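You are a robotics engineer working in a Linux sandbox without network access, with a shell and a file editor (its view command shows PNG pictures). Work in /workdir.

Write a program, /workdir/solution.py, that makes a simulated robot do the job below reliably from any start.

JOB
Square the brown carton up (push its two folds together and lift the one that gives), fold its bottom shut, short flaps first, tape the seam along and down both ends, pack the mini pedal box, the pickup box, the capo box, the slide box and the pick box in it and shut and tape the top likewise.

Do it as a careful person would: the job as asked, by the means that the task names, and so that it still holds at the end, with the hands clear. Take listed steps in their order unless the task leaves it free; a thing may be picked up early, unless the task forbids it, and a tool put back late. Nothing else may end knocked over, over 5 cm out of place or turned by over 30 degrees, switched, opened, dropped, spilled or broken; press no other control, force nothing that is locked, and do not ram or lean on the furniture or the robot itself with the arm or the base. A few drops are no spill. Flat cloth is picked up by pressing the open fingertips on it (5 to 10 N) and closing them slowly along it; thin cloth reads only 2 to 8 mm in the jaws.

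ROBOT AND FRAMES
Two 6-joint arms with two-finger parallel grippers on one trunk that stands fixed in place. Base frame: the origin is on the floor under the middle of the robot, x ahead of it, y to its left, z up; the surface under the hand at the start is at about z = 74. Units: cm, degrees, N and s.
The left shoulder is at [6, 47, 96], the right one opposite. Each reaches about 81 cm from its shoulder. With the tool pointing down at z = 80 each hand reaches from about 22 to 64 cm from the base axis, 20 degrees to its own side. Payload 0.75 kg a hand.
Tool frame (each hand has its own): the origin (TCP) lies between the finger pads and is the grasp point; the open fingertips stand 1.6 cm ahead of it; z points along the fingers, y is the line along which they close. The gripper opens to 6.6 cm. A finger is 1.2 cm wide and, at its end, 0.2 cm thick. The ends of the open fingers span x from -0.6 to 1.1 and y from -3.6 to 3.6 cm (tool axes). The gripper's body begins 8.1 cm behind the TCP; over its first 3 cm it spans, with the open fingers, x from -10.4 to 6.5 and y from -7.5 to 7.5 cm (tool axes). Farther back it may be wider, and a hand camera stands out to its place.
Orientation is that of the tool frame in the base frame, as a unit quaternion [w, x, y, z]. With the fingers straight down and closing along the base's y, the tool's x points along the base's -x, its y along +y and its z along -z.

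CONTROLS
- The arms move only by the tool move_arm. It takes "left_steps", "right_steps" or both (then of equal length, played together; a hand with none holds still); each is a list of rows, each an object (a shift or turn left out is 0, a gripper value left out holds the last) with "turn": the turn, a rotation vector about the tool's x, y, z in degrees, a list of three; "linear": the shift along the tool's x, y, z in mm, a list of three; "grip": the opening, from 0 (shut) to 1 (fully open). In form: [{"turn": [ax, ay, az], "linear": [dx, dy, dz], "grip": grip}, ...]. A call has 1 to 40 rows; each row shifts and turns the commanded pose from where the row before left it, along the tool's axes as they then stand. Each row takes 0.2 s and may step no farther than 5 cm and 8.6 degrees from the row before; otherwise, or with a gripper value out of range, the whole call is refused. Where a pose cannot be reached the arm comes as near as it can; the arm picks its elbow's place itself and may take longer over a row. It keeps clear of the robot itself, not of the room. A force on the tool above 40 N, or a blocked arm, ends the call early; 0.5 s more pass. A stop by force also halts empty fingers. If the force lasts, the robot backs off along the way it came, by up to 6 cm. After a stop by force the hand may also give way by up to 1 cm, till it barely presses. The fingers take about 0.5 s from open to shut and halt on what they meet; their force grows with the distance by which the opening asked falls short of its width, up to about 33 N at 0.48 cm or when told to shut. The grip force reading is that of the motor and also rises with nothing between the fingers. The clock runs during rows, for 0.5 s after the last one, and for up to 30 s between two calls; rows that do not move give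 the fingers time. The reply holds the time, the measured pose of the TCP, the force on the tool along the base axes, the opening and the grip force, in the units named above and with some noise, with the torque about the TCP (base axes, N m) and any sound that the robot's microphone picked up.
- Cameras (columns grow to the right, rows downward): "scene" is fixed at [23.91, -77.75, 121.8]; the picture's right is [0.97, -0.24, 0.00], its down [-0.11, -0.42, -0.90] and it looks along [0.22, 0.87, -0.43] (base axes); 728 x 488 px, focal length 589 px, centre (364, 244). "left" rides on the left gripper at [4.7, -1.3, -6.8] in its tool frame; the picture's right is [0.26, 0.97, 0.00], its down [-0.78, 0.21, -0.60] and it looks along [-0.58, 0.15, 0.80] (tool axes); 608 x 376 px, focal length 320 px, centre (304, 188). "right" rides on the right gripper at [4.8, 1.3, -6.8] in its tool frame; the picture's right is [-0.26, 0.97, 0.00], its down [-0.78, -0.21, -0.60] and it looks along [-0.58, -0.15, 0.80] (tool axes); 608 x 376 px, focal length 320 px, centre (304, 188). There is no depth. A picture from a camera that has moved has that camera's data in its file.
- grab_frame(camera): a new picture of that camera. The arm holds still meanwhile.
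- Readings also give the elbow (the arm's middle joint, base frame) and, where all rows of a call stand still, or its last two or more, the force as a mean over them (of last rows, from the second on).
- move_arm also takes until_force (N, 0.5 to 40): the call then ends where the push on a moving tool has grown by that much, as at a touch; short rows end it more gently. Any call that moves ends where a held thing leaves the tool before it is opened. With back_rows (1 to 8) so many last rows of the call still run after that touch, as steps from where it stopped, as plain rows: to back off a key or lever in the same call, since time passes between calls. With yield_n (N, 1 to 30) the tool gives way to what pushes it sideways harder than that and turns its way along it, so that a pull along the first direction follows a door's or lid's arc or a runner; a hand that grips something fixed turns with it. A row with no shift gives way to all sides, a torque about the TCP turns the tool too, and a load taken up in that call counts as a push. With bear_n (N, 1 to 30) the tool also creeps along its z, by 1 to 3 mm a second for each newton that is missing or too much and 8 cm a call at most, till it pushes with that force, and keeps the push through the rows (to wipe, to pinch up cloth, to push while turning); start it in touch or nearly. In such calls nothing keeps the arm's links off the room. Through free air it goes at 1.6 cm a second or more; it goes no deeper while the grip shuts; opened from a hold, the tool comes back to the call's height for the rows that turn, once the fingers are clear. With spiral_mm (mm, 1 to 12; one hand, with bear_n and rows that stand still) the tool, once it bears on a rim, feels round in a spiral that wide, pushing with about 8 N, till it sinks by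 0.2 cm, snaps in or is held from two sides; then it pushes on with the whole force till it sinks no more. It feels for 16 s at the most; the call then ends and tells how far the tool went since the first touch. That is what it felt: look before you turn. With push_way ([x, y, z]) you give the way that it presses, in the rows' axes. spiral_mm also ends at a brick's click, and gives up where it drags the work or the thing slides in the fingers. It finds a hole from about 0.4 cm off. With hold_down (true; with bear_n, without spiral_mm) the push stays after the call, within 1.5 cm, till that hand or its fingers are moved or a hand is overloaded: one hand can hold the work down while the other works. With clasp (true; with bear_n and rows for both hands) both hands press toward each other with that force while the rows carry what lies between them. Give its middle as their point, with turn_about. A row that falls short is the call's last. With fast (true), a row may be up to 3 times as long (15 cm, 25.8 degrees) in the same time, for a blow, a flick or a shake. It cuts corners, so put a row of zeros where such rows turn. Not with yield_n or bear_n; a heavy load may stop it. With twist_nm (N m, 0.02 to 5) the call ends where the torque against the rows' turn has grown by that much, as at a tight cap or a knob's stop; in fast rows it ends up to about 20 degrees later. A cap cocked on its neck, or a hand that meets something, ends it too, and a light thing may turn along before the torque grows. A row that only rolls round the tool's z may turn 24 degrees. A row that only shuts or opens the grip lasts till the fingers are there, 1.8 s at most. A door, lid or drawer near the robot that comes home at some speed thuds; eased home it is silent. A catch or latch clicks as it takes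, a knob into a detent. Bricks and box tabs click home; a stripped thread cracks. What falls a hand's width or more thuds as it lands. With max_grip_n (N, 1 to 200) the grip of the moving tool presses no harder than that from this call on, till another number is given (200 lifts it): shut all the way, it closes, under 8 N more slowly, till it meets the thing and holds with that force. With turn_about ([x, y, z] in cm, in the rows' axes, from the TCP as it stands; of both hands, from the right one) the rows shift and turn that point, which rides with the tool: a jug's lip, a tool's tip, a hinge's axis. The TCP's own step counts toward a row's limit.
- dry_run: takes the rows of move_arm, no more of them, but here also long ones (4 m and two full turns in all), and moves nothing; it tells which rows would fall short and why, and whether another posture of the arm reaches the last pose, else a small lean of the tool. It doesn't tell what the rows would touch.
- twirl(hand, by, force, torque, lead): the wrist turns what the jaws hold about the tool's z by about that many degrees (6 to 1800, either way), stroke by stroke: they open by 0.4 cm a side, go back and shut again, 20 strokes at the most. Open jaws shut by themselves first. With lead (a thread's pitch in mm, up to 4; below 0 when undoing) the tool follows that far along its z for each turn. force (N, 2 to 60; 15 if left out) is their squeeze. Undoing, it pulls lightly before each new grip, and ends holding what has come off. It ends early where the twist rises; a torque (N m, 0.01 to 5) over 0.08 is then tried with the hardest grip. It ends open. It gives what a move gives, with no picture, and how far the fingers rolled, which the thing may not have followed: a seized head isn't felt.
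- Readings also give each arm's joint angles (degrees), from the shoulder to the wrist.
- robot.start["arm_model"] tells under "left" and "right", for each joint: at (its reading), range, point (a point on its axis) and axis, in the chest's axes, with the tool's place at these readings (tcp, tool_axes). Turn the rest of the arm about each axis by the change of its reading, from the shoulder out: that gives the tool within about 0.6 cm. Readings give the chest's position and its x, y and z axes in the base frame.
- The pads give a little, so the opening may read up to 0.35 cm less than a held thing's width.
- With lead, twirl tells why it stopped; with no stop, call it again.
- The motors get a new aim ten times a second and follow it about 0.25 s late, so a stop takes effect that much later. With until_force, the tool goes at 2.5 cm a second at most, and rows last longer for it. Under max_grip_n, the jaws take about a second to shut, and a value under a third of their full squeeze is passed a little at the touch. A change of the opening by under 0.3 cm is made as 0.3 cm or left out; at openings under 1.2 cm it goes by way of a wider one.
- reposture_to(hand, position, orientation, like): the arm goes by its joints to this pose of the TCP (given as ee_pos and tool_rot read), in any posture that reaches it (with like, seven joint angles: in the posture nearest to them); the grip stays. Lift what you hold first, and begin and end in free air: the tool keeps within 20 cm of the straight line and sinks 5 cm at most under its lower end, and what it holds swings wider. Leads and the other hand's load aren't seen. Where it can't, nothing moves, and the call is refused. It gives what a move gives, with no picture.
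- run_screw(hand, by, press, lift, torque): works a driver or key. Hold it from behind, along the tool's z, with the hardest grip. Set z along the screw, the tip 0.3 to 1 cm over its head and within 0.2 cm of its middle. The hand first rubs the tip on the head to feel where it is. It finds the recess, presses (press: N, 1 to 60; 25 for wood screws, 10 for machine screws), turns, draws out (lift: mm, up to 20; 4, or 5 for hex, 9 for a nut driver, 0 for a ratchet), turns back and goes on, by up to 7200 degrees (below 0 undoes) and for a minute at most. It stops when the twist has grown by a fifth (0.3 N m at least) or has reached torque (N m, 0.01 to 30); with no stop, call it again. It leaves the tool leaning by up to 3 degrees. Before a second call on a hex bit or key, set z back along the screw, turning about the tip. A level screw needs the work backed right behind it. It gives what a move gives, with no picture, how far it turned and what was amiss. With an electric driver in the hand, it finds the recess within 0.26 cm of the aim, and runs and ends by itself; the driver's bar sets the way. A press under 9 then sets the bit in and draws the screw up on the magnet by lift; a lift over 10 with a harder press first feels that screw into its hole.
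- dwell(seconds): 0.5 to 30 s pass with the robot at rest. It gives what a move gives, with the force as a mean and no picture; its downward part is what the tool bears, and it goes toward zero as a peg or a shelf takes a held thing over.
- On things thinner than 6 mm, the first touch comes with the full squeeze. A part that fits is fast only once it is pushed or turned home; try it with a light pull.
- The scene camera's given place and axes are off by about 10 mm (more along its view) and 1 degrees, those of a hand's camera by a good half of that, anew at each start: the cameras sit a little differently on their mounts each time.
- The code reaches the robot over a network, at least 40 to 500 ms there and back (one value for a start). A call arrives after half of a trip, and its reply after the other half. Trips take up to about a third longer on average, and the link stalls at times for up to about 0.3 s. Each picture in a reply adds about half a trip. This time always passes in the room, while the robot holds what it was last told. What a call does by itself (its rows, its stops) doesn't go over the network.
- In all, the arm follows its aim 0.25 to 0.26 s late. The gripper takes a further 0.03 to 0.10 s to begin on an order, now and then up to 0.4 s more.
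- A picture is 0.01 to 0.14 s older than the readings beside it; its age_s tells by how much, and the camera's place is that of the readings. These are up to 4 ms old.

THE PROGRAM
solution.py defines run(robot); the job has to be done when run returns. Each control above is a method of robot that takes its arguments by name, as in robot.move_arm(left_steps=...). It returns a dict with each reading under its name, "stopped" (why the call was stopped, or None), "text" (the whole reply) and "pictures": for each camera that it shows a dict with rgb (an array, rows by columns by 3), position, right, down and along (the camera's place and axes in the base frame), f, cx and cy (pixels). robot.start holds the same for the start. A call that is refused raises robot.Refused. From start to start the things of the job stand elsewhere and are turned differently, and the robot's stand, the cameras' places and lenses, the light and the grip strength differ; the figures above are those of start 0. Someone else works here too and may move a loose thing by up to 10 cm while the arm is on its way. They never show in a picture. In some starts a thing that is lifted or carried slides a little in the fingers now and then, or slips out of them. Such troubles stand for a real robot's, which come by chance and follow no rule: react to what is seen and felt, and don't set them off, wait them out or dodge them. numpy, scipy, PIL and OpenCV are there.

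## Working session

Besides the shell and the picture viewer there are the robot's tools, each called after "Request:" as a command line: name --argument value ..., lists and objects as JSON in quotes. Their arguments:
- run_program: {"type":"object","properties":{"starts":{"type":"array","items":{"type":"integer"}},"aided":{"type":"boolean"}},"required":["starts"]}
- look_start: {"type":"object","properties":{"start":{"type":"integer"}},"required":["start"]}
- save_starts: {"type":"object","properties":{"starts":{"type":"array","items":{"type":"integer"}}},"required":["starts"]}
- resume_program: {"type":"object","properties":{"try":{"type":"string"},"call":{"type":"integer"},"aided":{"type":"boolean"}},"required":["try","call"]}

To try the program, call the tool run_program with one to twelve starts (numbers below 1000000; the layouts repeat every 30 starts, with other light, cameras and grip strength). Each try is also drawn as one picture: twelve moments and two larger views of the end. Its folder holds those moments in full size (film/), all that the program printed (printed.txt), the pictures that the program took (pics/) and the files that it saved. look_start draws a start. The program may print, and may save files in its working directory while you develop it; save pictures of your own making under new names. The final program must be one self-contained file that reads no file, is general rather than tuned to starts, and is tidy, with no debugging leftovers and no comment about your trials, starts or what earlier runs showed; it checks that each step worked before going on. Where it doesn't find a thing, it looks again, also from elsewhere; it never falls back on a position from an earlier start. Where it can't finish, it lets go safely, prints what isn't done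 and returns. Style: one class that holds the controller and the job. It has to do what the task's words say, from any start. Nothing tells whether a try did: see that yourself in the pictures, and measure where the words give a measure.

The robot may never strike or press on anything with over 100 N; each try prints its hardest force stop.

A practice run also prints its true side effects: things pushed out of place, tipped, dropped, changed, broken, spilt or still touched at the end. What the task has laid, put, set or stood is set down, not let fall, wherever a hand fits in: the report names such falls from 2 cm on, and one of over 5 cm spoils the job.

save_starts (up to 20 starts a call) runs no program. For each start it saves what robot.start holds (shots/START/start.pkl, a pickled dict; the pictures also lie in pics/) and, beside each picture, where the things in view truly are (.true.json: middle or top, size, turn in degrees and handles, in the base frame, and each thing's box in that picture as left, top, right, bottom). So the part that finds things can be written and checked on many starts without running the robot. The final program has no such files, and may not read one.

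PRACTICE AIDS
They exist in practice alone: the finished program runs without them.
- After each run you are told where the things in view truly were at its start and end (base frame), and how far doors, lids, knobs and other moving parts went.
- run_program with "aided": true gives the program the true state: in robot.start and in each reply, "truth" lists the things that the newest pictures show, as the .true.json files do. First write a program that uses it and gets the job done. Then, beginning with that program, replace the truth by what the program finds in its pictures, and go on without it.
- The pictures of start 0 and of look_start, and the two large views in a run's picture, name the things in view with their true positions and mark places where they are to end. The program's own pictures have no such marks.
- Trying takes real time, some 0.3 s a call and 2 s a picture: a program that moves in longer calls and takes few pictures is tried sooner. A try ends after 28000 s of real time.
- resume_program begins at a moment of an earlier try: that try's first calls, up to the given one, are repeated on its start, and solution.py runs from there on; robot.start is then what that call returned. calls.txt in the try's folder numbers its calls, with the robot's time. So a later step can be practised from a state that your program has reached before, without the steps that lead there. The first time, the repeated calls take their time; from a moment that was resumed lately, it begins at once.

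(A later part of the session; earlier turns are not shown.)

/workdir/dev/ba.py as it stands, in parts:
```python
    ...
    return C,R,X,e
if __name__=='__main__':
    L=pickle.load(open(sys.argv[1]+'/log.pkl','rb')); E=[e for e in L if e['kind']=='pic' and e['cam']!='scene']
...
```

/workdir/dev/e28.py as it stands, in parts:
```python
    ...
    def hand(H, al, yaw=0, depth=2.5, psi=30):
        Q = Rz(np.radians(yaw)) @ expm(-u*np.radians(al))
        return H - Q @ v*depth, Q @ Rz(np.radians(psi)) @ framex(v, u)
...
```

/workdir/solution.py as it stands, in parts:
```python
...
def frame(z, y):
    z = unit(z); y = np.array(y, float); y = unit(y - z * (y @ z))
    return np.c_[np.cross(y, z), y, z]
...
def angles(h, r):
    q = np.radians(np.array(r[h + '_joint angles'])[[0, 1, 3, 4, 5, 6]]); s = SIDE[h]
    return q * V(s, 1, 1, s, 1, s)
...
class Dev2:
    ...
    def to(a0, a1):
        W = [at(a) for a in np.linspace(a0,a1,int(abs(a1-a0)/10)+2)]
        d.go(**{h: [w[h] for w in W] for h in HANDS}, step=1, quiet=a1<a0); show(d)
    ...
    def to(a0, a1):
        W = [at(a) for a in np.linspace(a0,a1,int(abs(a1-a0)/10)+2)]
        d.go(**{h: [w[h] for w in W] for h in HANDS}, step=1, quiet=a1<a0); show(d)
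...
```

```bash
cd /workdir
ls runs/040_start0/pics | head; head -c 1500 runs/040_start0/calls.txt; python - <<'E'
import pickle,numpy as np
L=pickle.load(open('/workdir/runs/005_start0/log.pkl','rb'))
e=[e for e in L if e['kind']=='pic'][3]
print({k:v for k,v in e['pic'].items() if k!='rgb'}); print(e['r'])
E
tail -3 runs/005_start0/printed.txt; ls -la --time-style=full-iso runs/039_start0 runs/040_start0 | head -40
```

```text
078_scene.json
078_scene.png
084_scene.json
084_scene.png
088_scene.json
088_scene.png
090_scene.json
090_scene.png
096_scene.json
096_scene.png
1 0.1 s grab_frame
2 5.9 s move_arm
3 7.8 s move_arm
4 8.0 s grab_frame
5 9.7 s move_arm
6 9.8 s grab_frame
7 11.9 s move_arm
8 12.1 s grab_frame
9 13.3 s move_arm
10 13.5 s grab_frame
11 14.8 s move_arm
12 15.0 s grab_frame
13 16.3 s move_arm
14 16.4 s grab_frame
15 17.7 s move_arm
16 17.9 s grab_frame
17 19.2 s move_arm
18 21.0 s move_arm
19 21.2 s grab_frame
20 23.7 s move_arm
21 23.9 s grab_frame
22 26.4 s move_arm
23 26.5 s grab_frame
24 28.6 s move_arm
25 30.5 s move_arm
26 30.7 s grab_frame
27 33.0 s move_arm
28 33.1 s grab_frame
29 35.2 s move_arm
30 35.4 s grab_frame
31 39.1 s move_arm
32 39.2 s grab_frame
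33 41.2 s move_arm
34 42.2 s move_arm
35 45.3 s move_arm
36 47.1 s move_arm
37 47.3 s grab_frame
38 50.0 s move_arm
39 50.2 s grab_frame
40 53.0 s move_arm
41 53.1 s grab_frame
42 55.3 s move_arm
43 55.4 s grab_frame
44 56.9 s move_arm
45 58.4 s move_arm
46 58.5 s grab_frame
47 61.3 s move_arm
48 61.4 s grab_frame
49 63.5 s move_arm
50 63.7 s grab_frame
51 67.6 s move_arm
52 67.8 s grab_frame
53 69.7 s move_arm
54 70.9 s move_arm
55 71.1 s grab_frame
56 78.3 s move_arm
57 79.7 s move_arm
58 81.6 s move_arm
59 83.2 s move_arm
60 90.3 s move_arm
61 92.2 s move_arm
62 94.1 s move_arm
63 95.3 s move_arm
64 95.5 s grab_frame
65 102.5 s move_arm
66 103.8 s move_arm
67 108.7 s move_arm
68 108.8 s grab_frame
69 119.8 s dwell
70 123.1 s move_arm
71 123.3 s grab_frame
72 125.1 s move_arm
73 125.2 s grab_frame
74 131.8 s move_arm
75 132.9 s move_arm
76 138.8 s move_arm
77 139{'position': array([ 37.7 , -26.16, 115.7 ]), 'right': array([-0.4435,  0.8   ,  0.404 ]), 'down': array([0.8582, 0.2493, 0.4486]), 'along': array([ 0.2582,  0.5457, -0.7972]), 'f': 320.1, 'cx': 304.0, 'cy': 188.0, 'age_s': 0.031}
{'stopped': None, 'text': "time_s: 12.0\nleft_ee_pos: [30.05, 34.91, 101.79]\nleft_tool_rot: [-0.009, -0.001, 1.0, 0.003]\nleft_wrist_force: [4.8, -3.1, 0.7]\nleft_mean force: [5.12, -2.96, 0.95]\nleft_ft_torque: [0.1, 0.13, 0.01]\nleft_grip_width: 6.59\nleft_finger_force: 0.1\nleft_joint angles: [26.6, -15.6, 0.0, 114.6, 0.1, 82.1, 26.6]\nleft_elbow: [3.89, 48.02, 126.5]\nright_ee_pos: [39.77, -21.63, 109.06]\nright_tool_rot: [-0.086, -0.376, 0.901, 0.197]\nright_wrist_force: [13.8, 7.8, 4.9]\nright_mean force: [14.62, 8.14, 4.82]\nright_ft_torque: [0.0, -0.29, -0.16]\nright_grip_width: 6.59\nright_finger_force: 0.1\nright_joint angles: [26.2, 17.5, 0.0, 64.1, 24.2, 106.0, -14.0]\nright_elbow: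 [19.23, -40.51, 122.79]\nright joints allow a turn about the tool's z of: [190.0, -160.0]\nchest position: [-0.02, -0.0, 96.0]\nchest axes: [[1.0, 0.0, 0.0], [0.0, 1.0, 0.0], [0.0, 0.0, 1.0]]", 'time_s': 12.0, 'left_ee_pos': [30.05, 34.91, 101.79], 'left_tool_rot': [-0.009, -0.001, 1.0, 0.003], 'left_wrist_force': [4.8, -3.1, 0.7], 'left_mean force': [5.12, -2.96, 0.95], 'left_ft_torque': [0.1, 0.13, 0.01], 'left_grip_width': 6.59, 'left_finger_force': 0.1, 'left_joint angles': [26.6, -15.6, 0.0, 114.6, 0.1, 82.1, 26.6], 'left_elbow': [3.89, 48.02, 126.5], 'right_ee_pos': [39.77, -21.63, 109.06], 'right_tool_rot': [-0.086, -0.376, 0.901, 0.197], 'right_wrist_force': [13.8, 7.8, 4.9], 'right_mean force': [14.62, 8.14, 4.82], 'right_ft_torque': [0.0, -0.29, -0.16], 'right_grip_width': 6.59, 'right_finger_force': 0.1, 'right_joint angles': [26.2, 17.5, 0.0, 64.1, 24.2, 106.0, -14.0], 'right_elbow': [19.23, -40.51, 122.79], "right joints allow a turn about the tool's z of": [190.0, -160.0], 'chest position': [-0.02, -0.0, 96.0], 'chest axes': [[1.0, 0.0, 0.0], [0.0, 1.0, 0.0], [0.0, 0.0, 1.0]]}
117.9 l cmd [ 37.66  13.6  101.43] err [-0.06  0.2   0.13] rot [-0.1 -0.5  0.4] F [-10.3, 12.1, -5.5] w 6.59 q [-49  24  66   5  95   9]
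120.7 l cmd [ 28.  35. 104.] err [ 0.21 -0.27 -0.28] rot [-0.   0.2 -0.2] F [7.5, -4.1, 3.9] w 6.59 q [-29 -19 114   0  86 -29]
105.96731448173523
runs/039_start0:
total 5964
drwxr-xr-x  4 agent agent    4096 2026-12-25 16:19:07.871045955 +0000 .
drwxr-xr-x 40 agent agent    4096 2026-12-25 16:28:49.419073757 +0000 ..
-rw-r--r--  1 agent agent    3107 1970-01-01 00:00:00.000000000 +0000 calls.txt
drwxr-xr-x  2 agent agent    4096 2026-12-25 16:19:07.839045954 +0000 film
-rw-r--r--  1 agent agent 1101258 1970-01-01 00:00:00.000000000 +0000 film.png
-rw-r--r--  1 agent agent 3281229 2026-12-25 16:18:38.134683044 +0000 log.pkl
-rw-r--r--  1 agent agent  552743 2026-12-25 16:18:02.775042843 +0000 p137s.png
-rw-r--r--  1 agent agent  550955 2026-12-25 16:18:19.783043656 +0000 p145s.png
-rw-r--r--  1 agent agent  552320 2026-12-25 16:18:38.127044533 +0000 p152s.png
drwxr-xr-x  2 agent agent    4096 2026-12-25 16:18:37.802549759 +0000 pics
-rw-r--r--  1 agent agent    1089 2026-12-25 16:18:38.131044533 +0000 printed.txt
-rw-r--r--  1 agent agent   24193 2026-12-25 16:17:55.970305484 +0000 solution.py
-rw-r--r--  1 agent agent   11878 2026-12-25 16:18:38.137507938 +0000 states.pkl

runs/040_start0:
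total 11152
drwxr-xr-x  4 agent agent    4096 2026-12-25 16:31:13.967080667 +0000 .
drwxr-xr-x 40 agent agent    4096 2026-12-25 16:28:49.419073757 +0000 ..
-rw-r--r--  1 agent agent    1575 1970-01-01 00:00:00.000000000 +0000 calls.txt
drwxr-xr-x  2 agent agent    4096 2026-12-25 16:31:13.887080663 +0000 film
-rw-r--r--  1 agent agent 1541156 1970-01-01 00:00:00.000000000 +0000 film.png
-rw-r--r--  1 agent agent 6492834 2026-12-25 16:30:59.043452323 +0000 log.pkl
-rw-r--r--  1 agent agent  547480 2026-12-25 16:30:12.375077723 +0000 p064s.png
-rw-r--r--  1 agent agent  545328 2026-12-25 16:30:22.487078206 +0000 p068s.png
-rw-r--r--  1 agent agent  556096 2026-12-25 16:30:33.591078737 +0000 p071s.png
-rw-r--r--  1 agent agent  552186 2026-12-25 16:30:36.079078856 +0000 p073s.png
-rw-r--r--  1 agent agent  550830 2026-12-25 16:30:46.439079351 +0000 p077s.png
-rw-r--r--  1 agent agent  551436 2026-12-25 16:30:59.031079953 +0000 p080s.png
drwxr-xr-x  2 agent agent    4096 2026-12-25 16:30:58.714191962 +0000 pics
-rw-r--r--  1 agent agent    2348 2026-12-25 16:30:59.039079953 +0000 printed.txt
-rw-r--r--  1 agent agent   26259 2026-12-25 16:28:49.428260681 +0000 solution.py
-rw-r--r--  1 agent agent   11810 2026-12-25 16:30:59.049256761 +0000 states.pkl
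```

```bash
mkdir -p /workdir/src; cd /workdir; cat > src/a_geom.py <<'E'
"""Squares a flat carton, tapes its bottom, packs five boxes in it and tapes it shut.

Units are cm, N and s. Angles are in degrees, except for joint angles. A pose is a
pair (position, rotation matrix) in the base frame.
"""
import itertools
import re
from types import SimpleNamespace

import cv2
import numpy as np
from scipy.optimize import minimize
from scipy.spatial.transform import Rotation

HANDS = ('left', 'right')
TABLE = 74.0


# ---------------------------------------------------------------- geometry

def vec(*values):
    return np.array(values, float)


UP = vec(0, 0, 1)


def unit(v):
    return v / np.linalg.norm(v, axis=-1, keepdims=True)


def sin(degrees):
    return np.sin(np.radians(degrees))


def cos(degrees):
    return np.cos(np.radians(degrees))


def wrap(degrees, period=360):
    return (degrees + period / 2) % period - period / 2


def heading(degrees):
    return vec(cos(degrees), sin(degrees), 0)


def bearing(v):
    return np.degrees(np.arctan2(v[1], v[0]))


def spin(rotation_vector):
    return Rotation.from_rotvec(rotation_vector).as_matrix()


def unspin(matrix):
    return Rotation.from_matrix(matrix).as_rotvec()


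def about(axis, degrees):
    return spin(axis * np.radians(degrees))


def rot_y(radians):
    c, s = np.cos(radians), np.sin(radians)
    return np.array([[c, 0, s], [0, 1, 0], [-s, 0, c]])


def rot_z(radians):
    c, s = np.cos(radians), np.sin(radians)
    return np.array([[c, -s, 0], [s, c, 0], [0, 0, 1]])


def yawed(degrees):
    return rot_z(np.radians(degrees))


def axes(z, x):
    """The rotation with this z axis and its x axis as near to x as can be."""
    z = unit(z)
    x = unit(x - z * (x @ z))
    return np.column_stack([x, np.cross(z, x), z])


def leaning(toward, lean, roll=0):
    """A tool that points down, its tips `lean` ahead along the bearing `toward`.

    With no roll the jaws close across that bearing and the camera is on the low side.
    """
    return yawed(toward) @ rot_y(np.radians(180 - lean)) @ yawed(roll)


def shifted(pose, shift):
    return pose[0] + shift, pose[1]


def backed(pose, distance):
    return pose[0] - pose[1][:, 2] * distance, pose[1]


def between(a, b, share):
    return a[0] + (b[0] - a[0]) * share, a[1] @ spin(unspin(a[1].T @ b[1]) * share)


# ---------------------------------------------------------------- the arms

SHOULDER = {'left': vec(6, 47, 96), 'right': vec(6, -47, 96)}
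JOINT_SIGN = {'left': vec(-1, 1, 1, -1, 1, -1), 'right': np.ones(6)}
UPPER_ARM, FOREARM, HAND = vec(5.95, 0, 30), 30.0, 19.97
# The wrist is kept bent one way, so that no move runs through its singular posture.
JOINT_LOW = np.radians([-174, -103, 3, -174, 6, -174.5])
JOINT_HIGH = np.radians([174, 69, 177, 174, 125, 174.5])
# How far each joint trails its aim through friction, and how far it sags.
FRICTION = np.radians([0.12, 0.85, 0.45, 0.15, 0.35, 0.3])
SAG = np.radians([0, 0.2, 0.3, 0, 0, 0])


def arm_points(hand, q):
    """Elbow, wrist and tool rotation at these joint angles."""
    base = rot_z(q[0])
    forearm = base @ rot_y(q[1] + q[2])
    elbow = SHOULDER[hand] + base @ rot_y(q[1]) @ UPPER_ARM
    return elbow, elbow + forearm[:, 2] * FOREARM, forearm @ rot_z(q[3]) @ rot_y(q[4]) @ rot_z(q[5])


def forward(hand, q):
    _, wrist, rotation = arm_points(hand, q)
    return wrist + rotation[:, 2] * HAND, rotation


def inverse(hand, pose):
    """Joint angles for a pose of the tool, or None where the wrist is too far out."""
    position, rotation = pose
    x, y, z = position - rotation[:, 2] * HAND - SHOULDER[hand]
    out, upper = np.hypot(x, y), np.linalg.norm(UPPER_ARM)
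    bend = (out * out + z * z - upper * upper - FOREARM * FOREARM) / (2 * upper * FOREARM)
    if abs(bend) > 1:
        return None
    bend, crank = np.arccos(bend), np.arctan2(UPPER_ARM[0], UPPER_ARM[2])
    base = np.arctan2(y, x)
    lift = np.arctan2(out, z) - np.arctan2(FOREARM * np.sin(bend), upper + FOREARM * np.cos(bend)) - crank
    m = (rot_z(base) @ rot_y(lift + bend + crank)).T @ rotation
    return vec(base, lift, bend + crank, np.arctan2(m[1, 2], m[0, 2]),
               np.arccos(np.clip(m[2, 2], -1, 1)), np.arctan2(m[2, 1], -m[2, 0]))


def within_limits(q):
    return q is not None and (q > JOINT_LOW).all() and (q < JOINT_HIGH).all()


def read_pose(hand, reading):
    w, x, y, z = reading[hand + '_tool_rot']
    return vec(*reading[hand + '_ee_pos']), Rotation.from_quat([x, y, z, w]).as_matrix()


def read_joints(hand, reading):
    return np.radians(vec(*reading[hand + '_joint angles'])[[0, 1, 3, 4, 5, 6]]) * JOINT_SIGN[hand]


def camera_pose(picture):
    u, _, vt = np.linalg.svd(np.column_stack([picture['right'], picture['down'], picture['along']]))
    return vec(*picture['position']), u @ vt

E
cat > src/d_control.py <<'E'

# Joint angles (left, right) from which the hand cameras survey the table.
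SURVEY = [((-28, -10, 91, -2, 97, -13), (52, 6, 77, 5, 98, 37)),
          ((20, -14, 132, -45, 74, 97), (68, 4, 116, -48, 35, 10)),
          ((-25, -38, 145, -86, 33, -56), (17, 9, 95, 68, 54, 62)),
          ((7, 44, 78, -60, 106, -24), (47, 40, 48, 5, 90, -59)),
          ((-36, 40, 59, -40, 82, 18), (-11, 34, 77, 48, 102, -46)),
          ((-41, 28, 62, -21, 73, -2), (-53, 2, 155, 66, 95, 2)),
          ((-73, 46, 54, 56, 102, 15), (-23, -46, 145, 48, 69, -117)),
          ((-58, 18, 60, -6, 100, -27), (13, -21, 102, -2, 103, -1))]


class CartonPacker:
    """The controller of the two arms, and the job."""

    def __init__(self, robot):
        self.robot = robot
        self.reading = robot.start
        self.offset = {hand: np.zeros(6) for hand in HANDS}
        self.stated_mount = {}
        for hand in HANDS:
            position, rotation = read_pose(hand, robot.start)
            eye, view = camera_pose(robot.start['pictures'][hand])
            self.stated_mount[hand] = rotation.T @ (eye - position), rotation.T @ view
        self.mount = dict(self.stated_mount)
        self.command = {hand: read_pose(hand, robot.start) for hand in HANDS}
        self.aim = {hand: self.joints(hand) for hand in HANDS}
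        self.drive = {hand: np.zeros(6) for hand in HANDS}
        self.opening = {hand: 6.6 for hand in HANDS}
        self.load = {hand: None for hand in HANDS}

    # ------------------------------------------------------------ the controller

    def joints(self, hand):
        """The true joint angles, from the last reading."""
        coarse = read_joints(hand, self.reading)
        fine = inverse(hand, read_pose(hand, self.reading))
        good = fine is not None and np.abs(fine - coarse).max() < 0.005
        return (fine if good else coarse) + self.offset[hand]

    def pose(self, hand):
        return forward(hand, self.joints(hand))

    def aimed(self, hand):
        return forward(hand, self.aim[hand])

    def width(self, hand):
        return self.reading[hand + '_grip_width']

    def command_for(self, hand, q, drive):
        """The pose to command so that the soft joints come to rest at q."""
        return forward(hand, q - self.offset[hand] + drive * FRICTION - SAG)

    def rows(self, hand, track):
        """Rows of move_arm along joint angles, each with the state that it leads to."""
        (position, rotation), q, drive = self.command[hand], self.aim[hand], self.drive[hand]
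        for goal in track:
            drive = np.clip(drive + (goal - q) / np.radians(0.15), -1, 1)
            q = goal
            to_position, to_rotation = self.command_for(hand, q, drive)
            shift, turn = rotation.T @ (to_position - position), unspin(rotation.T @ to_rotation)
            shift *= min(1, 4.95 / (np.linalg.norm(shift) + 1e-9))
            turn *= min(1, np.radians(8.5) / (np.linalg.norm(turn) + 1e-9))
            position, rotation = position + rotation @ shift, rotation @ spin(turn)
            row = {'linear': (shift * 10).tolist(), 'turn': np.degrees(turn).tolist()}
            yield row, ((position, rotation), q, drive)

    def play(self, tracks, openings=None, rest=0, free=False, **options):
        """Runs joint tracks of equal length. Returns why the arms stopped early, if they did.

        After a move through free air the commanded pose is reckoned anew from the readings.
        """
        openings = dict(openings or {})
        count = max([len(track) for track in tracks.values()], default=0)
        tracks = {hand: list(tracks.get(hand, [self.aim[hand]] * count)) for hand in {*tracks, *openings}}
        for hand, track in tracks.items():
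            track += [track[-1] if track else self.aim[hand]] * rest
        self.opening.update(openings)
        done, count = 0, count + rest
        while done < count:
            steps = {hand: list(self.rows(hand, track[done:done + 40])) for hand, track in tracks.items()}
            for hand, opening in openings.items():
                steps[hand][0][0]['grip'] = min(1.0, opening / 6.6)
            openings = {}
            self.reading = self.robot.move_arm(
                **{hand + '_steps': [row for row, _ in rows] for hand, rows in steps.items()}, **options)
            stop, played = self.reading['stopped'], min(40, count - done)
            if stop:
                row = re.search(r'row (\d+)', stop)
                played = min(played, int(row.group(1))) if row else played
            for hand, rows in steps.items():
                self.command[hand], self.aim[hand], self.drive[hand] = rows[played - 1][1]
            done += played
            if stop:
                self.command = {hand: read_pose(hand, self.reading) for hand in HANDS}
                if 'left the tool' in stop and not any(self.load[hand] for hand in tracks if hand in stop):
                    count += done == count
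                    for track in tracks.values():
                        track.append(track[-1])
                    continue
            elif 'out of reach' in self.reading['text']:
                stop = 'a hand fell short of its aim'
                self.command.update({hand: read_pose(hand, self.reading) for hand in tracks})
            if stop:
                for hand in tracks:
                    self.aim[hand], self.drive[hand] = self.joints(hand), np.zeros(6)
                return stop
        if free:
            for hand in tracks:
                self.command[hand] = self.command_for(hand, self.joints(hand), self.drive[hand])
        return None

    def joint_track(self, goals, step=3.2, turn=7.0):
        """Tracks that take the joints evenly to their goals, in rows that are short enough."""
        shares = np.linspace(0, 1, 9)[:, None]
        count = 1
        for hand, goal in goals.items():
            poses = [forward(hand, q) for q in self.aim[hand] + (goal - self.aim[hand]) * shares]
            for (p, r), (p_next, r_next) in zip(poses, poses[1:]):
                size = max(np.linalg.norm(p_next - p) / step, np.degrees(np.linalg.norm(unspin(r.T @ r_next))) / turn)
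                count = max(count, int(np.ceil(8 * size)))
        shares = np.arange(1, count + 1)[:, None] / count
        return {hand: self.aim[hand] + (goal - self.aim[hand]) * shares for hand, goal in goals.items()}

    def picture(self, hand):
        """A new picture of a hand's camera, with the camera's true pose."""
        shot = self.robot.grab_frame(camera=hand)['pictures'][hand]
        eye, view = camera_pose(shot)
        rotation = view @ self.stated_mount[hand][1].T
        q = inverse(hand, (eye - rotation @ self.stated_mount[hand][0], rotation))
        coarse = read_joints(hand, self.reading)
        q = q if q is not None and np.abs(q - coarse).max() < 0.02 else coarse
        shot = SimpleNamespace(hand=hand, rgb=shot['rgb'], focal=shot['f'], centre=vec(shot['cx'], shot['cy']),
                               read_joints=q, opening=self.width(hand))
        self.place_camera(shot)
        return shot

    def place_camera(self, shot):
        position, rotation = shot.tool = forward(shot.hand, shot.read_joints + self.offset[shot.hand])
        eye, view = self.mount[shot.hand]
        shot.eye, shot.view = position + rotation @ eye, rotation @ view

E
cat > dev/s1.py <<'E'
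import pickle, time
def run(robot):
    t0 = time.time(); log = []
    class Spy:
        start = robot.start
        def move_arm(s, **k): return robot.move_arm(**k)
        def grab_frame(s, **k):
            o = robot.grab_frame(**k); log.append(o.get('truth')); s.keys = list(o); return o
    j = CartonPacker(Spy()); shots = []
    for pair in SURVEY:
        stop = j.play(j.joint_track(dict(zip(HANDS, np.radians(pair)))), rest=1, free=True)
        if stop: print(stop)
        shots += [j.picture(h) for h in HANDS]
    pickle.dump({'shots': shots, 'truth': log, 'mount': j.stated_mount, 'start': robot.start}, open('survey.pkl', 'wb'))
    print(round(t0 % 10000), round(time.time() % 10000), j.robot.keys)
E
cat src/a_geom.py src/d_control.py dev/s1.py > solution.py; python -c "
exec(open('solution.py').read())
for pr in SURVEY:
    print([ (forward(h,np.radians(q))[0].round(), np.abs(inverse(h,forward(h,np.radians(q)))-np.radians(q)).max()<1e-6) for h,q in zip(HANDS,pr)])
print(leaning(0,30).round(2))
"
```

```text
[(array([ 33.,  32., 111.]), np.True_), (array([ 28., -16., 109.]), np.True_)]
[(array([33., 42., 98.]), np.True_), (array([31., -9., 96.]), np.True_)]
[(array([ 29.,  24., 109.]), np.True_), (array([ 49., -18., 109.]), np.True_)]
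[(array([49., 35., 92.]), np.True_), (array([42., -6., 96.]), np.True_)]
[(array([42.,  5., 95.]), np.True_), (array([ 49., -41.,  96.]), np.True_)]
[(array([ 43.,   6., 102.]), np.True_), (array([ 27., -45.,  97.]), np.True_)]
[(array([36.,  5., 97.]), np.True_), (array([ 27., -41., 103.]), np.True_)]
[(array([ 28.,   8., 109.]), np.True_), (array([ 29., -42., 111.]), np.True_)]
[[-0.87  0.    0.5 ]
 [ 0.    1.    0.  ]
 [-0.5   0.   -0.87]]
```

Request:
run_program --starts '[0,10,18,20]' --aided true

```text
start 0: the program ran to its end; ended at 41 s after 24 calls; force stops 0; side effects: none; picture: runs/041_start0/film.png
truly, at the start (base frame, cm): brown carton middle [43.8, -6.6, 74.2], turned -98.0 degrees; mini pedal box middle [48.1, 26.8, 76.6], turned -7.0 degrees; brown carton inside top [39.4, -6.0, 82.3], turned -98.0 degrees; pickup box middle [62.0, 25.0, 76.0], turned -7.0 degrees; capo box middle [44.0, 18.0, 75.6], turned -9.0 degrees; slide box middle [54.7, 16.7, 76.0], turned -9.0 degrees; pick box middle [64.4, 15.5, 75.4], turned -6.0 degrees; brown carton front bottom flap middle [34.8, -5.3, 74.2], turned to 0.0 degrees (shut 90.0, open 0.0); brown carton left bottom flap middle [35.6, -2.4, 74.8], turned to 0.0 degrees (shut 90.0, open 0.0); brown carton back bottom flap middle [32.5, -21.2, 75.1], turned to 0.0 degrees (shut 90.0, open 0.0); brown carton left wall middle [44.2, -3.7, 74.8], turned to 2.0 degrees (shut 90.0, open 0.0); brown carton back wall middle [41.5, -22.5, 75.1], turned to 178.0 degrees (shut 90.0, open 0.0); brown carton right bottom flap middle [32.4, -24.2, 74.5], turned to -0.0 degrees (shut 90.0, open 0.0); brown carton right wall middle [41.1, -25.5, 74.5], turned to 2.0 degrees (shut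 90.0, open 0.0); brown carton left top flap middle [52.9, -4.9, 74.8], turned to 0.0 degrees (shut 90.0, open 0.0); brown carton front top flap middle [52.9, -8.0, 74.2], turned to 0.0 degrees (shut 90.0, open 0.0)
truly, at the end (base frame, cm): mini pedal box middle [48.1, 26.8, 76.6], turned -7.0 degrees; brown carton inside top [39.4, -6.0, 82.3], turned -98.0 degrees; pickup box middle [62.0, 25.0, 76.0], turned -7.0 degrees; capo box middle [44.0, 18.0, 75.6], turned -9.0 degrees; slide box middle [54.7, 16.7, 76.0], turned -9.0 degrees; pick box middle [64.4, 15.5, 75.4], turned -6.0 degrees; brown carton left bottom flap middle [35.6, -2.4, 74.8], turned to 0.0 degrees (shut 90.0, open 0.0); brown carton front bottom flap middle [34.8, -5.3, 74.2], turned to 0.0 degrees (shut 90.0, open 0.0); red tape gun middle [43.3, -41.7, 76.9], turned -13.0 degrees; brown carton left wall middle [44.2, -3.7, 74.8], turned to 2.0 degrees (shut 90.0, open 0.0); brown carton right bottom flap middle [32.4, -24.2, 74.5], turned to -0.0 degrees (shut 90.0, open 0.0); brown carton back bottom flap middle [32.5, -21.2, 75.1], turned to 0.0 degrees (shut 90.0, open 0.0); brown carton right wall middle [41.1, -25.5, 74.5], turned to 2.0 degrees (shut 90.0, open 0.0); brown carton back wall middle [41.5, -22.5, 75.1], turned to 178.0 degrees (shut 90.0, open 0.0); brown carton left top flap middle [52.9, -4.9, 74.8], turned to 0.0 degrees (shut 90.0, open 0.0); brown carton right top flap middle [49.8, -26.7, 74.5], turned to -0.0 degrees (shut 90.0, open 0.0)
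truly, parts that move: brown carton front bottom flap turns from 90 (shut) to 0 (open) degrees: 0 at the start, 0 to 0 on the way, 0 at the end; brown carton left bottom flap turns from 90 (shut) to 0 (open) degrees: 0 at the start, 0 to 0 on the way, 0 at the end; brown carton back bottom flap turns from 90 (shut) to 0 (open) degrees: 0 at the start, 0 to 0 on the way, 0 at the end; brown carton left wall turns from 90 (shut) to 0 (open) degrees: 2 at the start, 2 to 2 on the way, 2 at the end; brown carton back wall turns from 90 (shut) to 0 (open) degrees: 178 at the start, 178 to 178 on the way, 178 at the end; brown carton right bottom flap turns from 90 (shut) to 0 (open) degrees: -0 at the start, -0 to -0 on the way, -0 at the end; brown carton right wall turns from 90 (shut) to 0 (open) degrees: 2 at the start, 2 to 2 on the way, 2 at the end; brown carton left top flap turns from 90 (shut) to 0 (open) degrees: 0 at the start, 0 to 0 on the way, 0 at the end
6940 6977 ['stopped', 'text', 'taken', 'truth', 'pictures']

start 10: the program ran to its end; ended at 42 s after 24 calls; force stops 0; side effects: none; picture: runs/041_start10/film.png
truly, at the start (base frame, cm): brown carton middle [38.6, -4.2, 74.2], turned -89.0 degrees; mini pedal box middle [42.4, 32.3, 76.6], turned -95.0 degrees; brown carton inside top [34.2, -4.3, 82.3], turned -89.0 degrees; pickup box middle [41.2, 18.3, 76.0], turned -95.0 degrees; capo box middle [33.5, 36.0, 75.6], turned -97.0 degrees; slide box middle [32.6, 25.3, 76.0], turned -97.0 degrees; pick box middle [31.8, 15.5, 75.4], turned -94.0 degrees; brown carton left wall middle [38.6, -1.2, 74.8], turned to 2.0 degrees (shut 90.0, open 0.0); brown carton left bottom flap middle [29.8, -1.4, 74.8], turned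 to 0.0 degrees (shut 90.0, open 0.0); brown carton front bottom flap middle [29.5, -4.4, 74.2], turned to 0.0 degrees (shut 90.0, open 0.0); brown carton left top flap middle [47.3, -1.0, 74.8], turned to 0.0 degrees (shut 90.0, open 0.0); brown carton front top flap middle [47.8, -4.0, 74.2], turned to 0.0 degrees (shut 90.0, open 0.0); blue order tray middle [37.2, 25.5, 74.6], turned 175.0 degrees; brown carton back wall middle [39.0, -20.2, 75.1], turned to 178.0 degrees (shut 90.0, open 0.0); brown carton back bottom flap middle [29.8, -20.4, 75.1], turned to 0.0 degrees (shut 90.0, open 0.0); brown carton back top flap middle [48.1, -20.0, 75.1], turned to 0.0 degrees (shut 90.0, open 0.0)
truly, at the end (base frame, cm): brown carton middle [38.6, -4.2, 74.2], turned -89.0 degrees; mini pedal box middle [42.4, 32.3, 76.6], turned -95.0 degrees; brown carton inside top [34.2, -4.3, 82.3], turned -89.0 degrees; pickup box middle [41.2, 18.3, 76.0], turned -95.0 degrees; capo box middle [33.5, 36.0, 75.6], turned -97.0 degrees; slide box middle [32.6, 25.3, 76.0], turned -97.0 degrees; pick box middle [31.8, 15.5, 75.4], turned -94.0 degrees; brown carton left bottom flap middle [29.8, -1.4, 74.8], turned to 0.0 degrees (shut 90.0, open 0.0); brown carton left wall middle [38.6, -1.2, 74.8], turned to 2.0 degrees (shut 90.0, open 0.0); brown carton front bottom flap middle [29.5, -4.4, 74.2], turned to 0.0 degrees (shut 90.0, open 0.0); red tape gun middle [43.1, -37.4, 76.9], turned -2.0 degrees; brown carton left top flap middle [47.3, -1.0, 74.8], turned to 0.0 degrees (shut 90.0, open 0.0); blue order tray middle [37.2, 25.5, 74.6], turned 175.0 degrees; brown carton right bottom flap middle [30.3, -23.4, 74.5], turned to -0.0 degrees (shut 90.0, open 0.0); brown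 carton front top flap middle [47.8, -4.0, 74.2], turned to 0.0 degrees (shut 90.0, open 0.0); brown carton back bottom flap middle [29.8, -20.4, 75.1], turned to 0.0 degrees (shut 90.0, open 0.0)
truly, parts that move: brown carton left wall turns from 90 (shut) to 0 (open) degrees: 2 at the start, 2 to 2 on the way, 2 at the end; brown carton left bottom flap turns from 90 (shut) to 0 (open) degrees: 0 at the start, 0 to 0 on the way, 0 at the end; brown carton front bottom flap turns from 90 (shut) to 0 (open) degrees: 0 at the start, 0 to 0 on the way, 0 at the end; brown carton left top flap turns from 90 (shut) to 0 (open) degrees: 0 at the start, 0 to 0 on the way, 0 at the end; brown carton front top flap turns from 90 (shut) to 0 (open) degrees: 0 at the start, 0 to 0 on the way, 0 at the end; brown carton back wall turns from 90 (shut) to 0 (open) degrees: 178 at the start, 178 to 178 on the way, 178 at the end; brown carton back bottom flap turns from 90 (shut) to 0 (open) degrees: 0 at the start, 0 to 0 on the way, 0 at the end; brown carton back top flap turns from 90 (shut) to 0 (open) degrees: 0 at the start, 0 to 0 on the way, 0 at the end
6941 6980 ['stopped', 'text', 'taken', 'truth', 'pictures']

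start 18: the program ran to its end; ended at 43 s after 24 calls; force stops 0; side effects: none; picture: runs/041_start18/film.png
truly, at the start (base frame, cm): mini pedal box middle [41.1, -1.5, 76.6], turned 124.0 degrees; brown carton inside top [27.5, -29.3, 82.3], turned -107.0 degrees; pickup box middle [33.3, 10.1, 76.0], turned 124.0 degrees; capo box middle [50.4, 1.1, 75.6], turned 122.0 degrees; slide box middle [44.4, 10.1, 76.0], turned 122.0 degrees; pick box middle [38.9, 18.3, 75.4], turned 125.0 degrees; brown carton left wall middle [32.6, -27.7, 74.8], turned to 2.0 degrees (shut 90.0, open 0.0); brown carton left top flap middle [41.0, -30.2, 74.8], turned to 0.0 degrees (shut 90.0, open 0.0); brown carton left bottom flap middle [24.2, -25.2, 74.8], turned to 0.0 degrees (shut 90.0, open 0.0); brown carton front top flap middle [40.5, -33.2, 74.2], turned to 0.0 degrees (shut 90.0, open 0.0); brown carton front bottom flap middle [23.0, -28.0, 74.2], turned to 0.0 degrees (shut 90.0, open 0.0); brown carton back wall middle [27.1, -45.9, 75.1], turned to 178.0 degrees (shut 90.0, open 0.0); brown carton back top flap middle [35.8, -48.5, 75.1], turned to 0.0 degrees (shut 90.0, open 0.0); brown carton back bottom flap middle [18.3, -43.3, 75.1], turned to 0.0 degrees (shut 90.0, open 0.0); brown carton right wall middle [26.2, -48.8, 74.5], turned to 2.0 degrees (shut 90.0, open 0.0); brown carton right top flap middle [34.6, -51.3, 74.5], turned to -0.0 degrees (shut 90.0, open 0.0)
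truly, at the end (base frame, cm): brown carton middle [31.7, -30.6, 74.2], turned -107.0 degrees; mini pedal box middle [41.1, -1.5, 76.6], turned 124.0 degrees; brown carton inside top [27.5, -29.3, 82.3], turned -107.0 degrees; pickup box middle [33.3, 10.1, 76.0], turned 124.0 degrees; capo box middle [50.4, 1.1, 75.6], turned 122.0 degrees; slide box middle [44.4, 10.1, 76.0], turned 122.0 degrees; pick box middle [38.9, 18.3, 75.4], turned 125.0 degrees; brown carton back wall middle [27.1, -45.9, 75.1], turned to 178.0 degrees (shut 90.0, open 0.0); blue order tray middle [40.9, 7.1, 74.6], turned 34.0 degrees; brown carton back top flap middle [35.8, -48.5, 75.1], turned to 0.0 degrees (shut 90.0, open 0.0); brown carton right wall middle [26.2, -48.8, 74.5], turned to 2.0 degrees (shut 90.0, open 0.0); brown carton back bottom flap middle [18.3, -43.3, 75.1], turned to 0.0 degrees (shut 90.0, open 0.0); brown carton right top flap middle [34.6, -51.3, 74.5], turned to -0.0 degrees (shut 90.0, open 0.0); brown carton left wall middle [32.6, -27.7, 74.8], turned to 2.0 degrees (shut 90.0, open 0.0); brown carton front top flap middle [40.5, -33.2, 74.2], turned to 0.0 degrees (shut 90.0, open 0.0); brown carton front bottom flap middle [23.0, -28.0, 74.2], turned to 0.0 degrees (shut 90.0, open 0.0)
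truly, parts that move: brown carton left wall turns from 90 (shut) to 0 (open) degrees: 2 at the start, 2 to 2 on the way, 2 at the end; brown carton left top flap turns from 90 (shut) to 0 (open) degrees: 0 at the start, 0 to 0 on the way, 0 at the end; brown carton left bottom flap turns from 90 (shut) to 0 (open) degrees: 0 at the start, 0 to 0 on the way, 0 at the end; brown carton front top flap turns from 90 (shut) to 0 (open) degrees: 0 at the start, 0 to 0 on the way, 0 at the end; brown carton front bottom flap turns from 90 (shut) to 0 (open) degrees: 0 at the start, 0 to 0 on the way, 0 at the end; brown carton back wall turns from 90 (shut) to 0 (open) degrees: 178 at the start, 178 to 178 on the way, 178 at the end; brown carton back top flap turns from 90 (shut) to 0 (open) degrees: 0 at the start, 0 to 0 on the way, 0 at the end; brown carton back bottom flap turns from 90 (shut) to 0 (open) degrees: 0 at the start, 0 to 0 on the way, 0 at the end
6940 6979 ['stopped', 'text', 'taken', 'truth', 'pictures']

start 20: the program ran to its end; ended at 41 s after 24 calls; force stops 0; side effects: none; picture: runs/041_start20/film.png
truly, at the start (base frame, cm): brown carton middle [36.5, -13.8, 74.2], turned -88.0 degrees; mini pedal box middle [37.7, 13.5, 76.6], turned 98.0 degrees; brown carton inside top [32.0, -13.9, 82.3], turned -88.0 degrees; pickup box middle [35.8, 27.4, 76.0], turned 98.0 degrees; capo box middle [47.2, 11.8, 75.6], turned 96.0 degrees; slide box middle [45.7, 22.5, 76.0], turned 96.0 degrees; pick box middle [44.4, 32.2, 75.4], turned 99.0 degrees; brown carton left wall middle [36.4, -10.8, 74.8], turned to 2.0 degrees (shut 90.0, open 0.0); brown carton left bottom flap middle [27.7, -11.1, 74.8], turned to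 0.0 degrees (shut 90.0, open 0.0); brown carton front bottom flap middle [27.4, -14.1, 74.2], turned to 0.0 degrees (shut 90.0, open 0.0); brown carton left top flap middle [45.1, -10.5, 74.8], turned to 0.0 degrees (shut 90.0, open 0.0); brown carton front top flap middle [45.6, -13.5, 74.2], turned to 0.0 degrees (shut 90.0, open 0.0); brown carton back wall middle [37.1, -29.8, 75.1], turned to 178.0 degrees (shut 90.0, open 0.0); brown carton back bottom flap middle [27.9, -30.1, 75.1], turned to 0.0 degrees (shut 90.0, open 0.0); brown carton back top flap middle [46.2, -29.4, 75.1], turned to 0.0 degrees (shut 90.0, open 0.0); brown carton right wall middle [37.2, -32.8, 74.5], turned to 2.0 degrees (shut 90.0, open 0.0)
truly, at the end (base frame, cm): brown carton middle [36.5, -13.8, 74.2], turned -88.0 degrees; mini pedal box middle [37.7, 13.5, 76.6], turned 98.0 degrees; brown carton inside top [32.0, -13.9, 82.3], turned -88.0 degrees; pickup box middle [35.8, 27.4, 76.0], turned 98.0 degrees; capo box middle [47.2, 11.8, 75.6], turned 96.0 degrees; slide box middle [45.7, 22.5, 76.0], turned 96.0 degrees; pick box middle [44.4, 32.2, 75.4], turned 99.0 degrees; brown carton right bottom flap middle [28.4, -33.1, 74.5], turned to -0.0 degrees (shut 90.0, open 0.0); brown carton back bottom flap middle [27.9, -30.1, 75.1], turned to 0.0 degrees (shut 90.0, open 0.0); red tape gun middle [43.4, -47.2, 76.9], turned -1.0 degrees; brown carton right wall middle [37.2, -32.8, 74.5], turned to 2.0 degrees (shut 90.0, open 0.0); brown carton back wall middle [37.1, -29.8, 75.1], turned to 178.0 degrees (shut 90.0, open 0.0); brown carton left bottom flap middle [27.7, -11.1, 74.8], turned to 0.0 degrees (shut 90.0, open 0.0); blue order tray middle [41.3, 21.3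, 74.6], turned 8.0 degrees; brown carton left wall middle [36.4, -10.8, 74.8], turned to 2.0 degrees (shut 90.0, open 0.0); brown carton front bottom flap middle [27.4, -14.1, 74.2], turned to 0.0 degrees (shut 90.0, open 0.0)
truly, parts that move: brown carton left wall turns from 90 (shut) to 0 (open) degrees: 2 at the start, 2 to 2 on the way, 2 at the end; brown carton left bottom flap turns from 90 (shut) to 0 (open) degrees: 0 at the start, 0 to 0 on the way, 0 at the end; brown carton front bottom flap turns from 90 (shut) to 0 (open) degrees: 0 at the start, 0 to 0 on the way, 0 at the end; brown carton left top flap turns from 90 (shut) to 0 (open) degrees: 0 at the start, 0 to 0 on the way, 0 at the end; brown carton front top flap turns from 90 (shut) to 0 (open) degrees: 0 at the start, 0 to 0 on the way, 0 at the end; brown carton back wall turns from 90 (shut) to 0 (open) degrees: 178 at the start, 178 to 178 on the way, 178 at the end; brown carton back bottom flap turns from 90 (shut) to 0 (open) degrees: 0 at the start, 0 to 0 on the way, 0 at the end; brown carton back top flap turns from 90 (shut) to 0 (open) degrees: 0 at the start, 0 to 0 on the way, 0 at the end
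6937 6975 ['stopped', 'text', 'taken', 'truth', 'pictures']
```

```bash
ls /workdir/runs | tail -4
```

```text
041_start0
041_start10
041_start18
041_start20
```

```bash
cd /workdir
cat > tmp/lay.py <<'E'
import json,glob,sys,numpy as np
exec(open('/workdir/src/a_geom.py').read())
np.set_printoptions(precision=1,suppress=True,linewidth=200)
EDGE=[24.5,25,21,22,23,19,19,23,15,17,17,22,19,15,21,24,14,18,14,24,25,14,21,14,19,20,19,24,20,18]
FOOT=[61,62,61,60,60,57,56,59,51,54,54,61,56,52,60,63,51,57,52,64,63,51,58,51,57,56,57,62,58,57]
def things(s):
    T={}
    for f in glob.glob(f'/workdir/shots/{s}/pics/*.true.json'):
        for t in json.load(open(f))['things']: T[t['name'].replace('brown carton ','')]=t
    return T
REL={'mini pedal box':(-6.4,5.8),'pickup box':(7.6,5.8),'capo box':(-9.2,-3.4),'slide box':(1.6,-3.3),'pick box':(11.3,-3.4)}
def tray(T):
    if 'blue order tray' in T: t=T['blue order tray']; return vec(*t['centre']),t['yaw']+90
    k=[k for k in REL if k in T]; y=T[k[0]]['yaw']
    return np.mean([vec(*T[n]['centre'])-yawed(y)@vec(*REL[n],0) for n in k],0),y
def rect(c,y,a,b): return np.array([c[:2]+(yawed(y)@vec(i*a,j*b,0))[:2] for i,j in((1,1),(1,-1),(-1,-1),(-1,1))])
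def gap(A,B):
    g=-99
    for P in (A,B):
        for e in (P[0]-P[1],P[1]-P[2]):
            n=unit(e); a,b=A@n,B@n; g=max(g,a.min()-b.max(),b.min()-a.max())
    return g
if __name__=='__main__':
  for s in range(30):
    T=things(s); tc,ty=tray(T); R=rect(tc,ty,16,9.5); best=[]
    for yaw in (-30,-45,-60,-75,-90):
        b=(99,0,0)
        for x in np.arange(22,52,1.):
            for y in np.arange(-30,15,1.):
                C=rect(vec(x,y,0),yaw,11.4,8.2)
                if C[:,0].min()<max(EDGE[s]-.5,18) or C[:,0].max()>FOOT[s]-1 or gap(C,R)<1.5: continue
                b=min(b,(np.hypot(x-6,y-47),x,y))
        best.append(b)
    D=[np.hypot(*(vec(*T[k]['centre'])-SHOULDER['left'])[:2]) for k in REL if k in T]
    c=T.get('brown carton',{}); print(s,'tray',tc[:2],int(ty),'flat',c.get('centre',[0,0])[:2],c.get('yaw'),'boxD',round(max(D)),[(round(b[0]),int(b[1]),int(b[2])) for b in best])
E
python tmp/lay.py
```

```text
0 tray [53.6 20.2] -7 flat [43.8, -6.6] -98.0 boxD 66 [(57, 38, 0), (59, 38, -3), (59, 37, -3), (58, 35, -3), (55, 33, -1)]
1 tray [57.5 26.9] -14 flat [0, 0] None boxD 67 [(50, 39, 10), (51, 39, 8), (52, 38, 6), (51, 36, 6), (47, 33, 8)]
2 tray [47.9 23.8] -38 flat [40.0, -14.0] -90.0 boxD 58 [(49, 35, 7), (49, 35, 7), (50, 34, 5), (49, 32, 5), (47, 29, 6)]
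3 tray [49.8 25.5] 181 flat [46.4, -13.6] -95.0 boxD 57 [(53, 36, 3), (56, 36, 0), (55, 35, 0), (53, 33, 1), (51, 30, 2)]
4 tray [58.9 23.7] 96 flat [0, 0] None boxD 66 [(54, 37, 3), (51, 37, 7), (45, 36, 14), (43, 34, 14), (41, 31, 14)]
5 tray [42.4 23.3] 12 flat [0, 0] None boxD 54 [(57, 33, -3), (59, 33, -5), (57, 32, -4), (55, 30, -3), (54, 27, -3)]
6 tray [43.7 17.6] 190 flat [39.5, -16.4] -109.0 boxD 56 [(61, 33, -8), (63, 33, -10), (63, 32, -10), (61, 32, -8), (59, 27, -8)]
7 tray [46.5 21.1] -11 flat [42.1, -12.0] -101.0 boxD 59 [(56, 37, 0), (58, 37, -2), (58, 36, -3), (56, 34, -2), (54, 31, -1)]
8 tray [38.6 32.1] 76 flat [0, 0] None boxD 43 [(50, 32, 4), (52, 32, 2), (52, 31, 1), (51, 29, 2), (49, 27, 3)]
9 tray [43.  20.6] 74 flat [40.0, -14.0] -90.0 boxD 54 [(58, 32, -5), (61, 32, -8), (61, 31, -9), (61, 29, -9), (58, 27, -7)]
10 tray [37.2 25.5] 265 flat [38.6, -4.2] -89.0 boxD 45 [(57, 32, -4), (59, 32, -6), (59, 31, -6), (57, 29, -5), (55, 27, -4)]
11 tray [49.7 29.6] 168 flat [40.0, -9.0] -90.0 boxD 57 [(48, 36, 10), (50, 36, 7), (49, 35, 7), (48, 33, 7), (45, 30, 9)]
12 tray [47.2 13.2] 246 flat [42.4, -23.2] -91.0 boxD 60 [(63, 33, -10), (66, 33, -13), (66, 32, -14), (66, 30, -14), (64, 27, -13)]
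13 tray [48.1 27.6] 72 flat [35.0, -14.0] -90.0 boxD 53 [(49, 32, 5), (51, 32, 3), (52, 31, 1), (52, 29, 0), (51, 27, 1)]
14 tray [56.5 22.6] 226 flat [45.0, -19.0] -90.0 boxD 63 [(52, 35, 4), (49, 35, 7), (50, 34, 6), (50, 32, 4), (48, 29, 5)]
15 tray [41.4 30.1] 76 flat [0, 0] None boxD 47 [(56, 38, 1), (58, 38, -1), (58, 37, -2), (56, 35, -1), (54, 32, 0)]
16 tray [40.8 18.4] -12 flat [0, 0] None boxD 57 [(56, 32, -3), (58, 32, -5), (59, 31, -6), (57, 29, -5), (55, 27, -4)]
17 tray [51.4 29.5] 222 flat [0, 0] None boxD 56 [(47, 32, 8), (44, 32, 11), (45, 31, 10), (44, 29, 9), (43, 27, 9)]
18 tray [42.4  7. ] 124 flat [0, 0] None boxD 64 [(69, 32, -17), (66, 32, -14), (64, 31, -12), (65, 29, -14), (65, 27, -14)]
19 tray [51.7 26.2] -60 flat [39.0, -16.0] -82.0 boxD 58 [(54, 38, 4), (51, 38, 7), (46, 37, 13), (46, 35, 11), (44, 32, 12)]
20 tray [42.6 20.6] 98 flat [36.5, -13.8] -88.0 boxD 54 [(66, 39, -10), (68, 39, -12), (67, 38, -12), (65, 36, -11), (63, 33, -10)]
21 tray [45.1 28.1] 154 flat [0, 0] None boxD 54 [(44, 32, 12), (46, 32, 9), (46, 31, 8), (45, 29, 8), (43, 27, 9)]
22 tray [52.8 14. ] -124 flat [38.9, -19.7] -106.0 boxD 64 [(60, 35, -6), (61, 35, -7), (64, 34, -10), (63, 32, -10), (60, 29, -8)]
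23 tray [39.6 24. ] 149 flat [35.0, -14.0] -90.0 boxD 51 [(49, 32, 5), (51, 32, 3), (52, 31, 1), (51, 29, 1), (50, 27, 2)]
24 tray [34.2 29.1] -91 flat [35.8, -1.5] -91.0 boxD 43 [(56, 33, -2), (57, 33, -3), (56, 32, -3), (55, 30, -2), (51, 27, 0)]
25 tray [38.8 25.2] 61 flat [40.0, -14.0] -90.0 boxD 46 [(56, 34, -2), (59, 34, -5), (60, 33, -7), (60, 31, -7), (56, 28, -5)]
26 tray [52.8 25.4] -19 flat [0, 0] None boxD 63 [(45, 33, 11), (47, 33, 9), (49, 32, 6), (48, 30, 6), (44, 27, 8)]
27 tray [43.6 24.7] 117 flat [0, 0] None boxD 55 [(59, 38, -3), (60, 38, -4), (60, 37, -4), (60, 35, -6), (58, 32, -5)]
28 tray [41.4 19.1] 216 flat [40.0, -19.0] -90.0 boxD 52 [(64, 34, -10), (65, 34, -12), (66, 41, -9), (64, 32, -12), (62, 28, -11)]
29 tray [49.3 31.4] 214 flat [40.0, -9.0] -90.0 boxD 54 [(47, 32, 8), (45, 32, 10), (44, 31, 11), (44, 29, 9), (43, 27, 9)]
```

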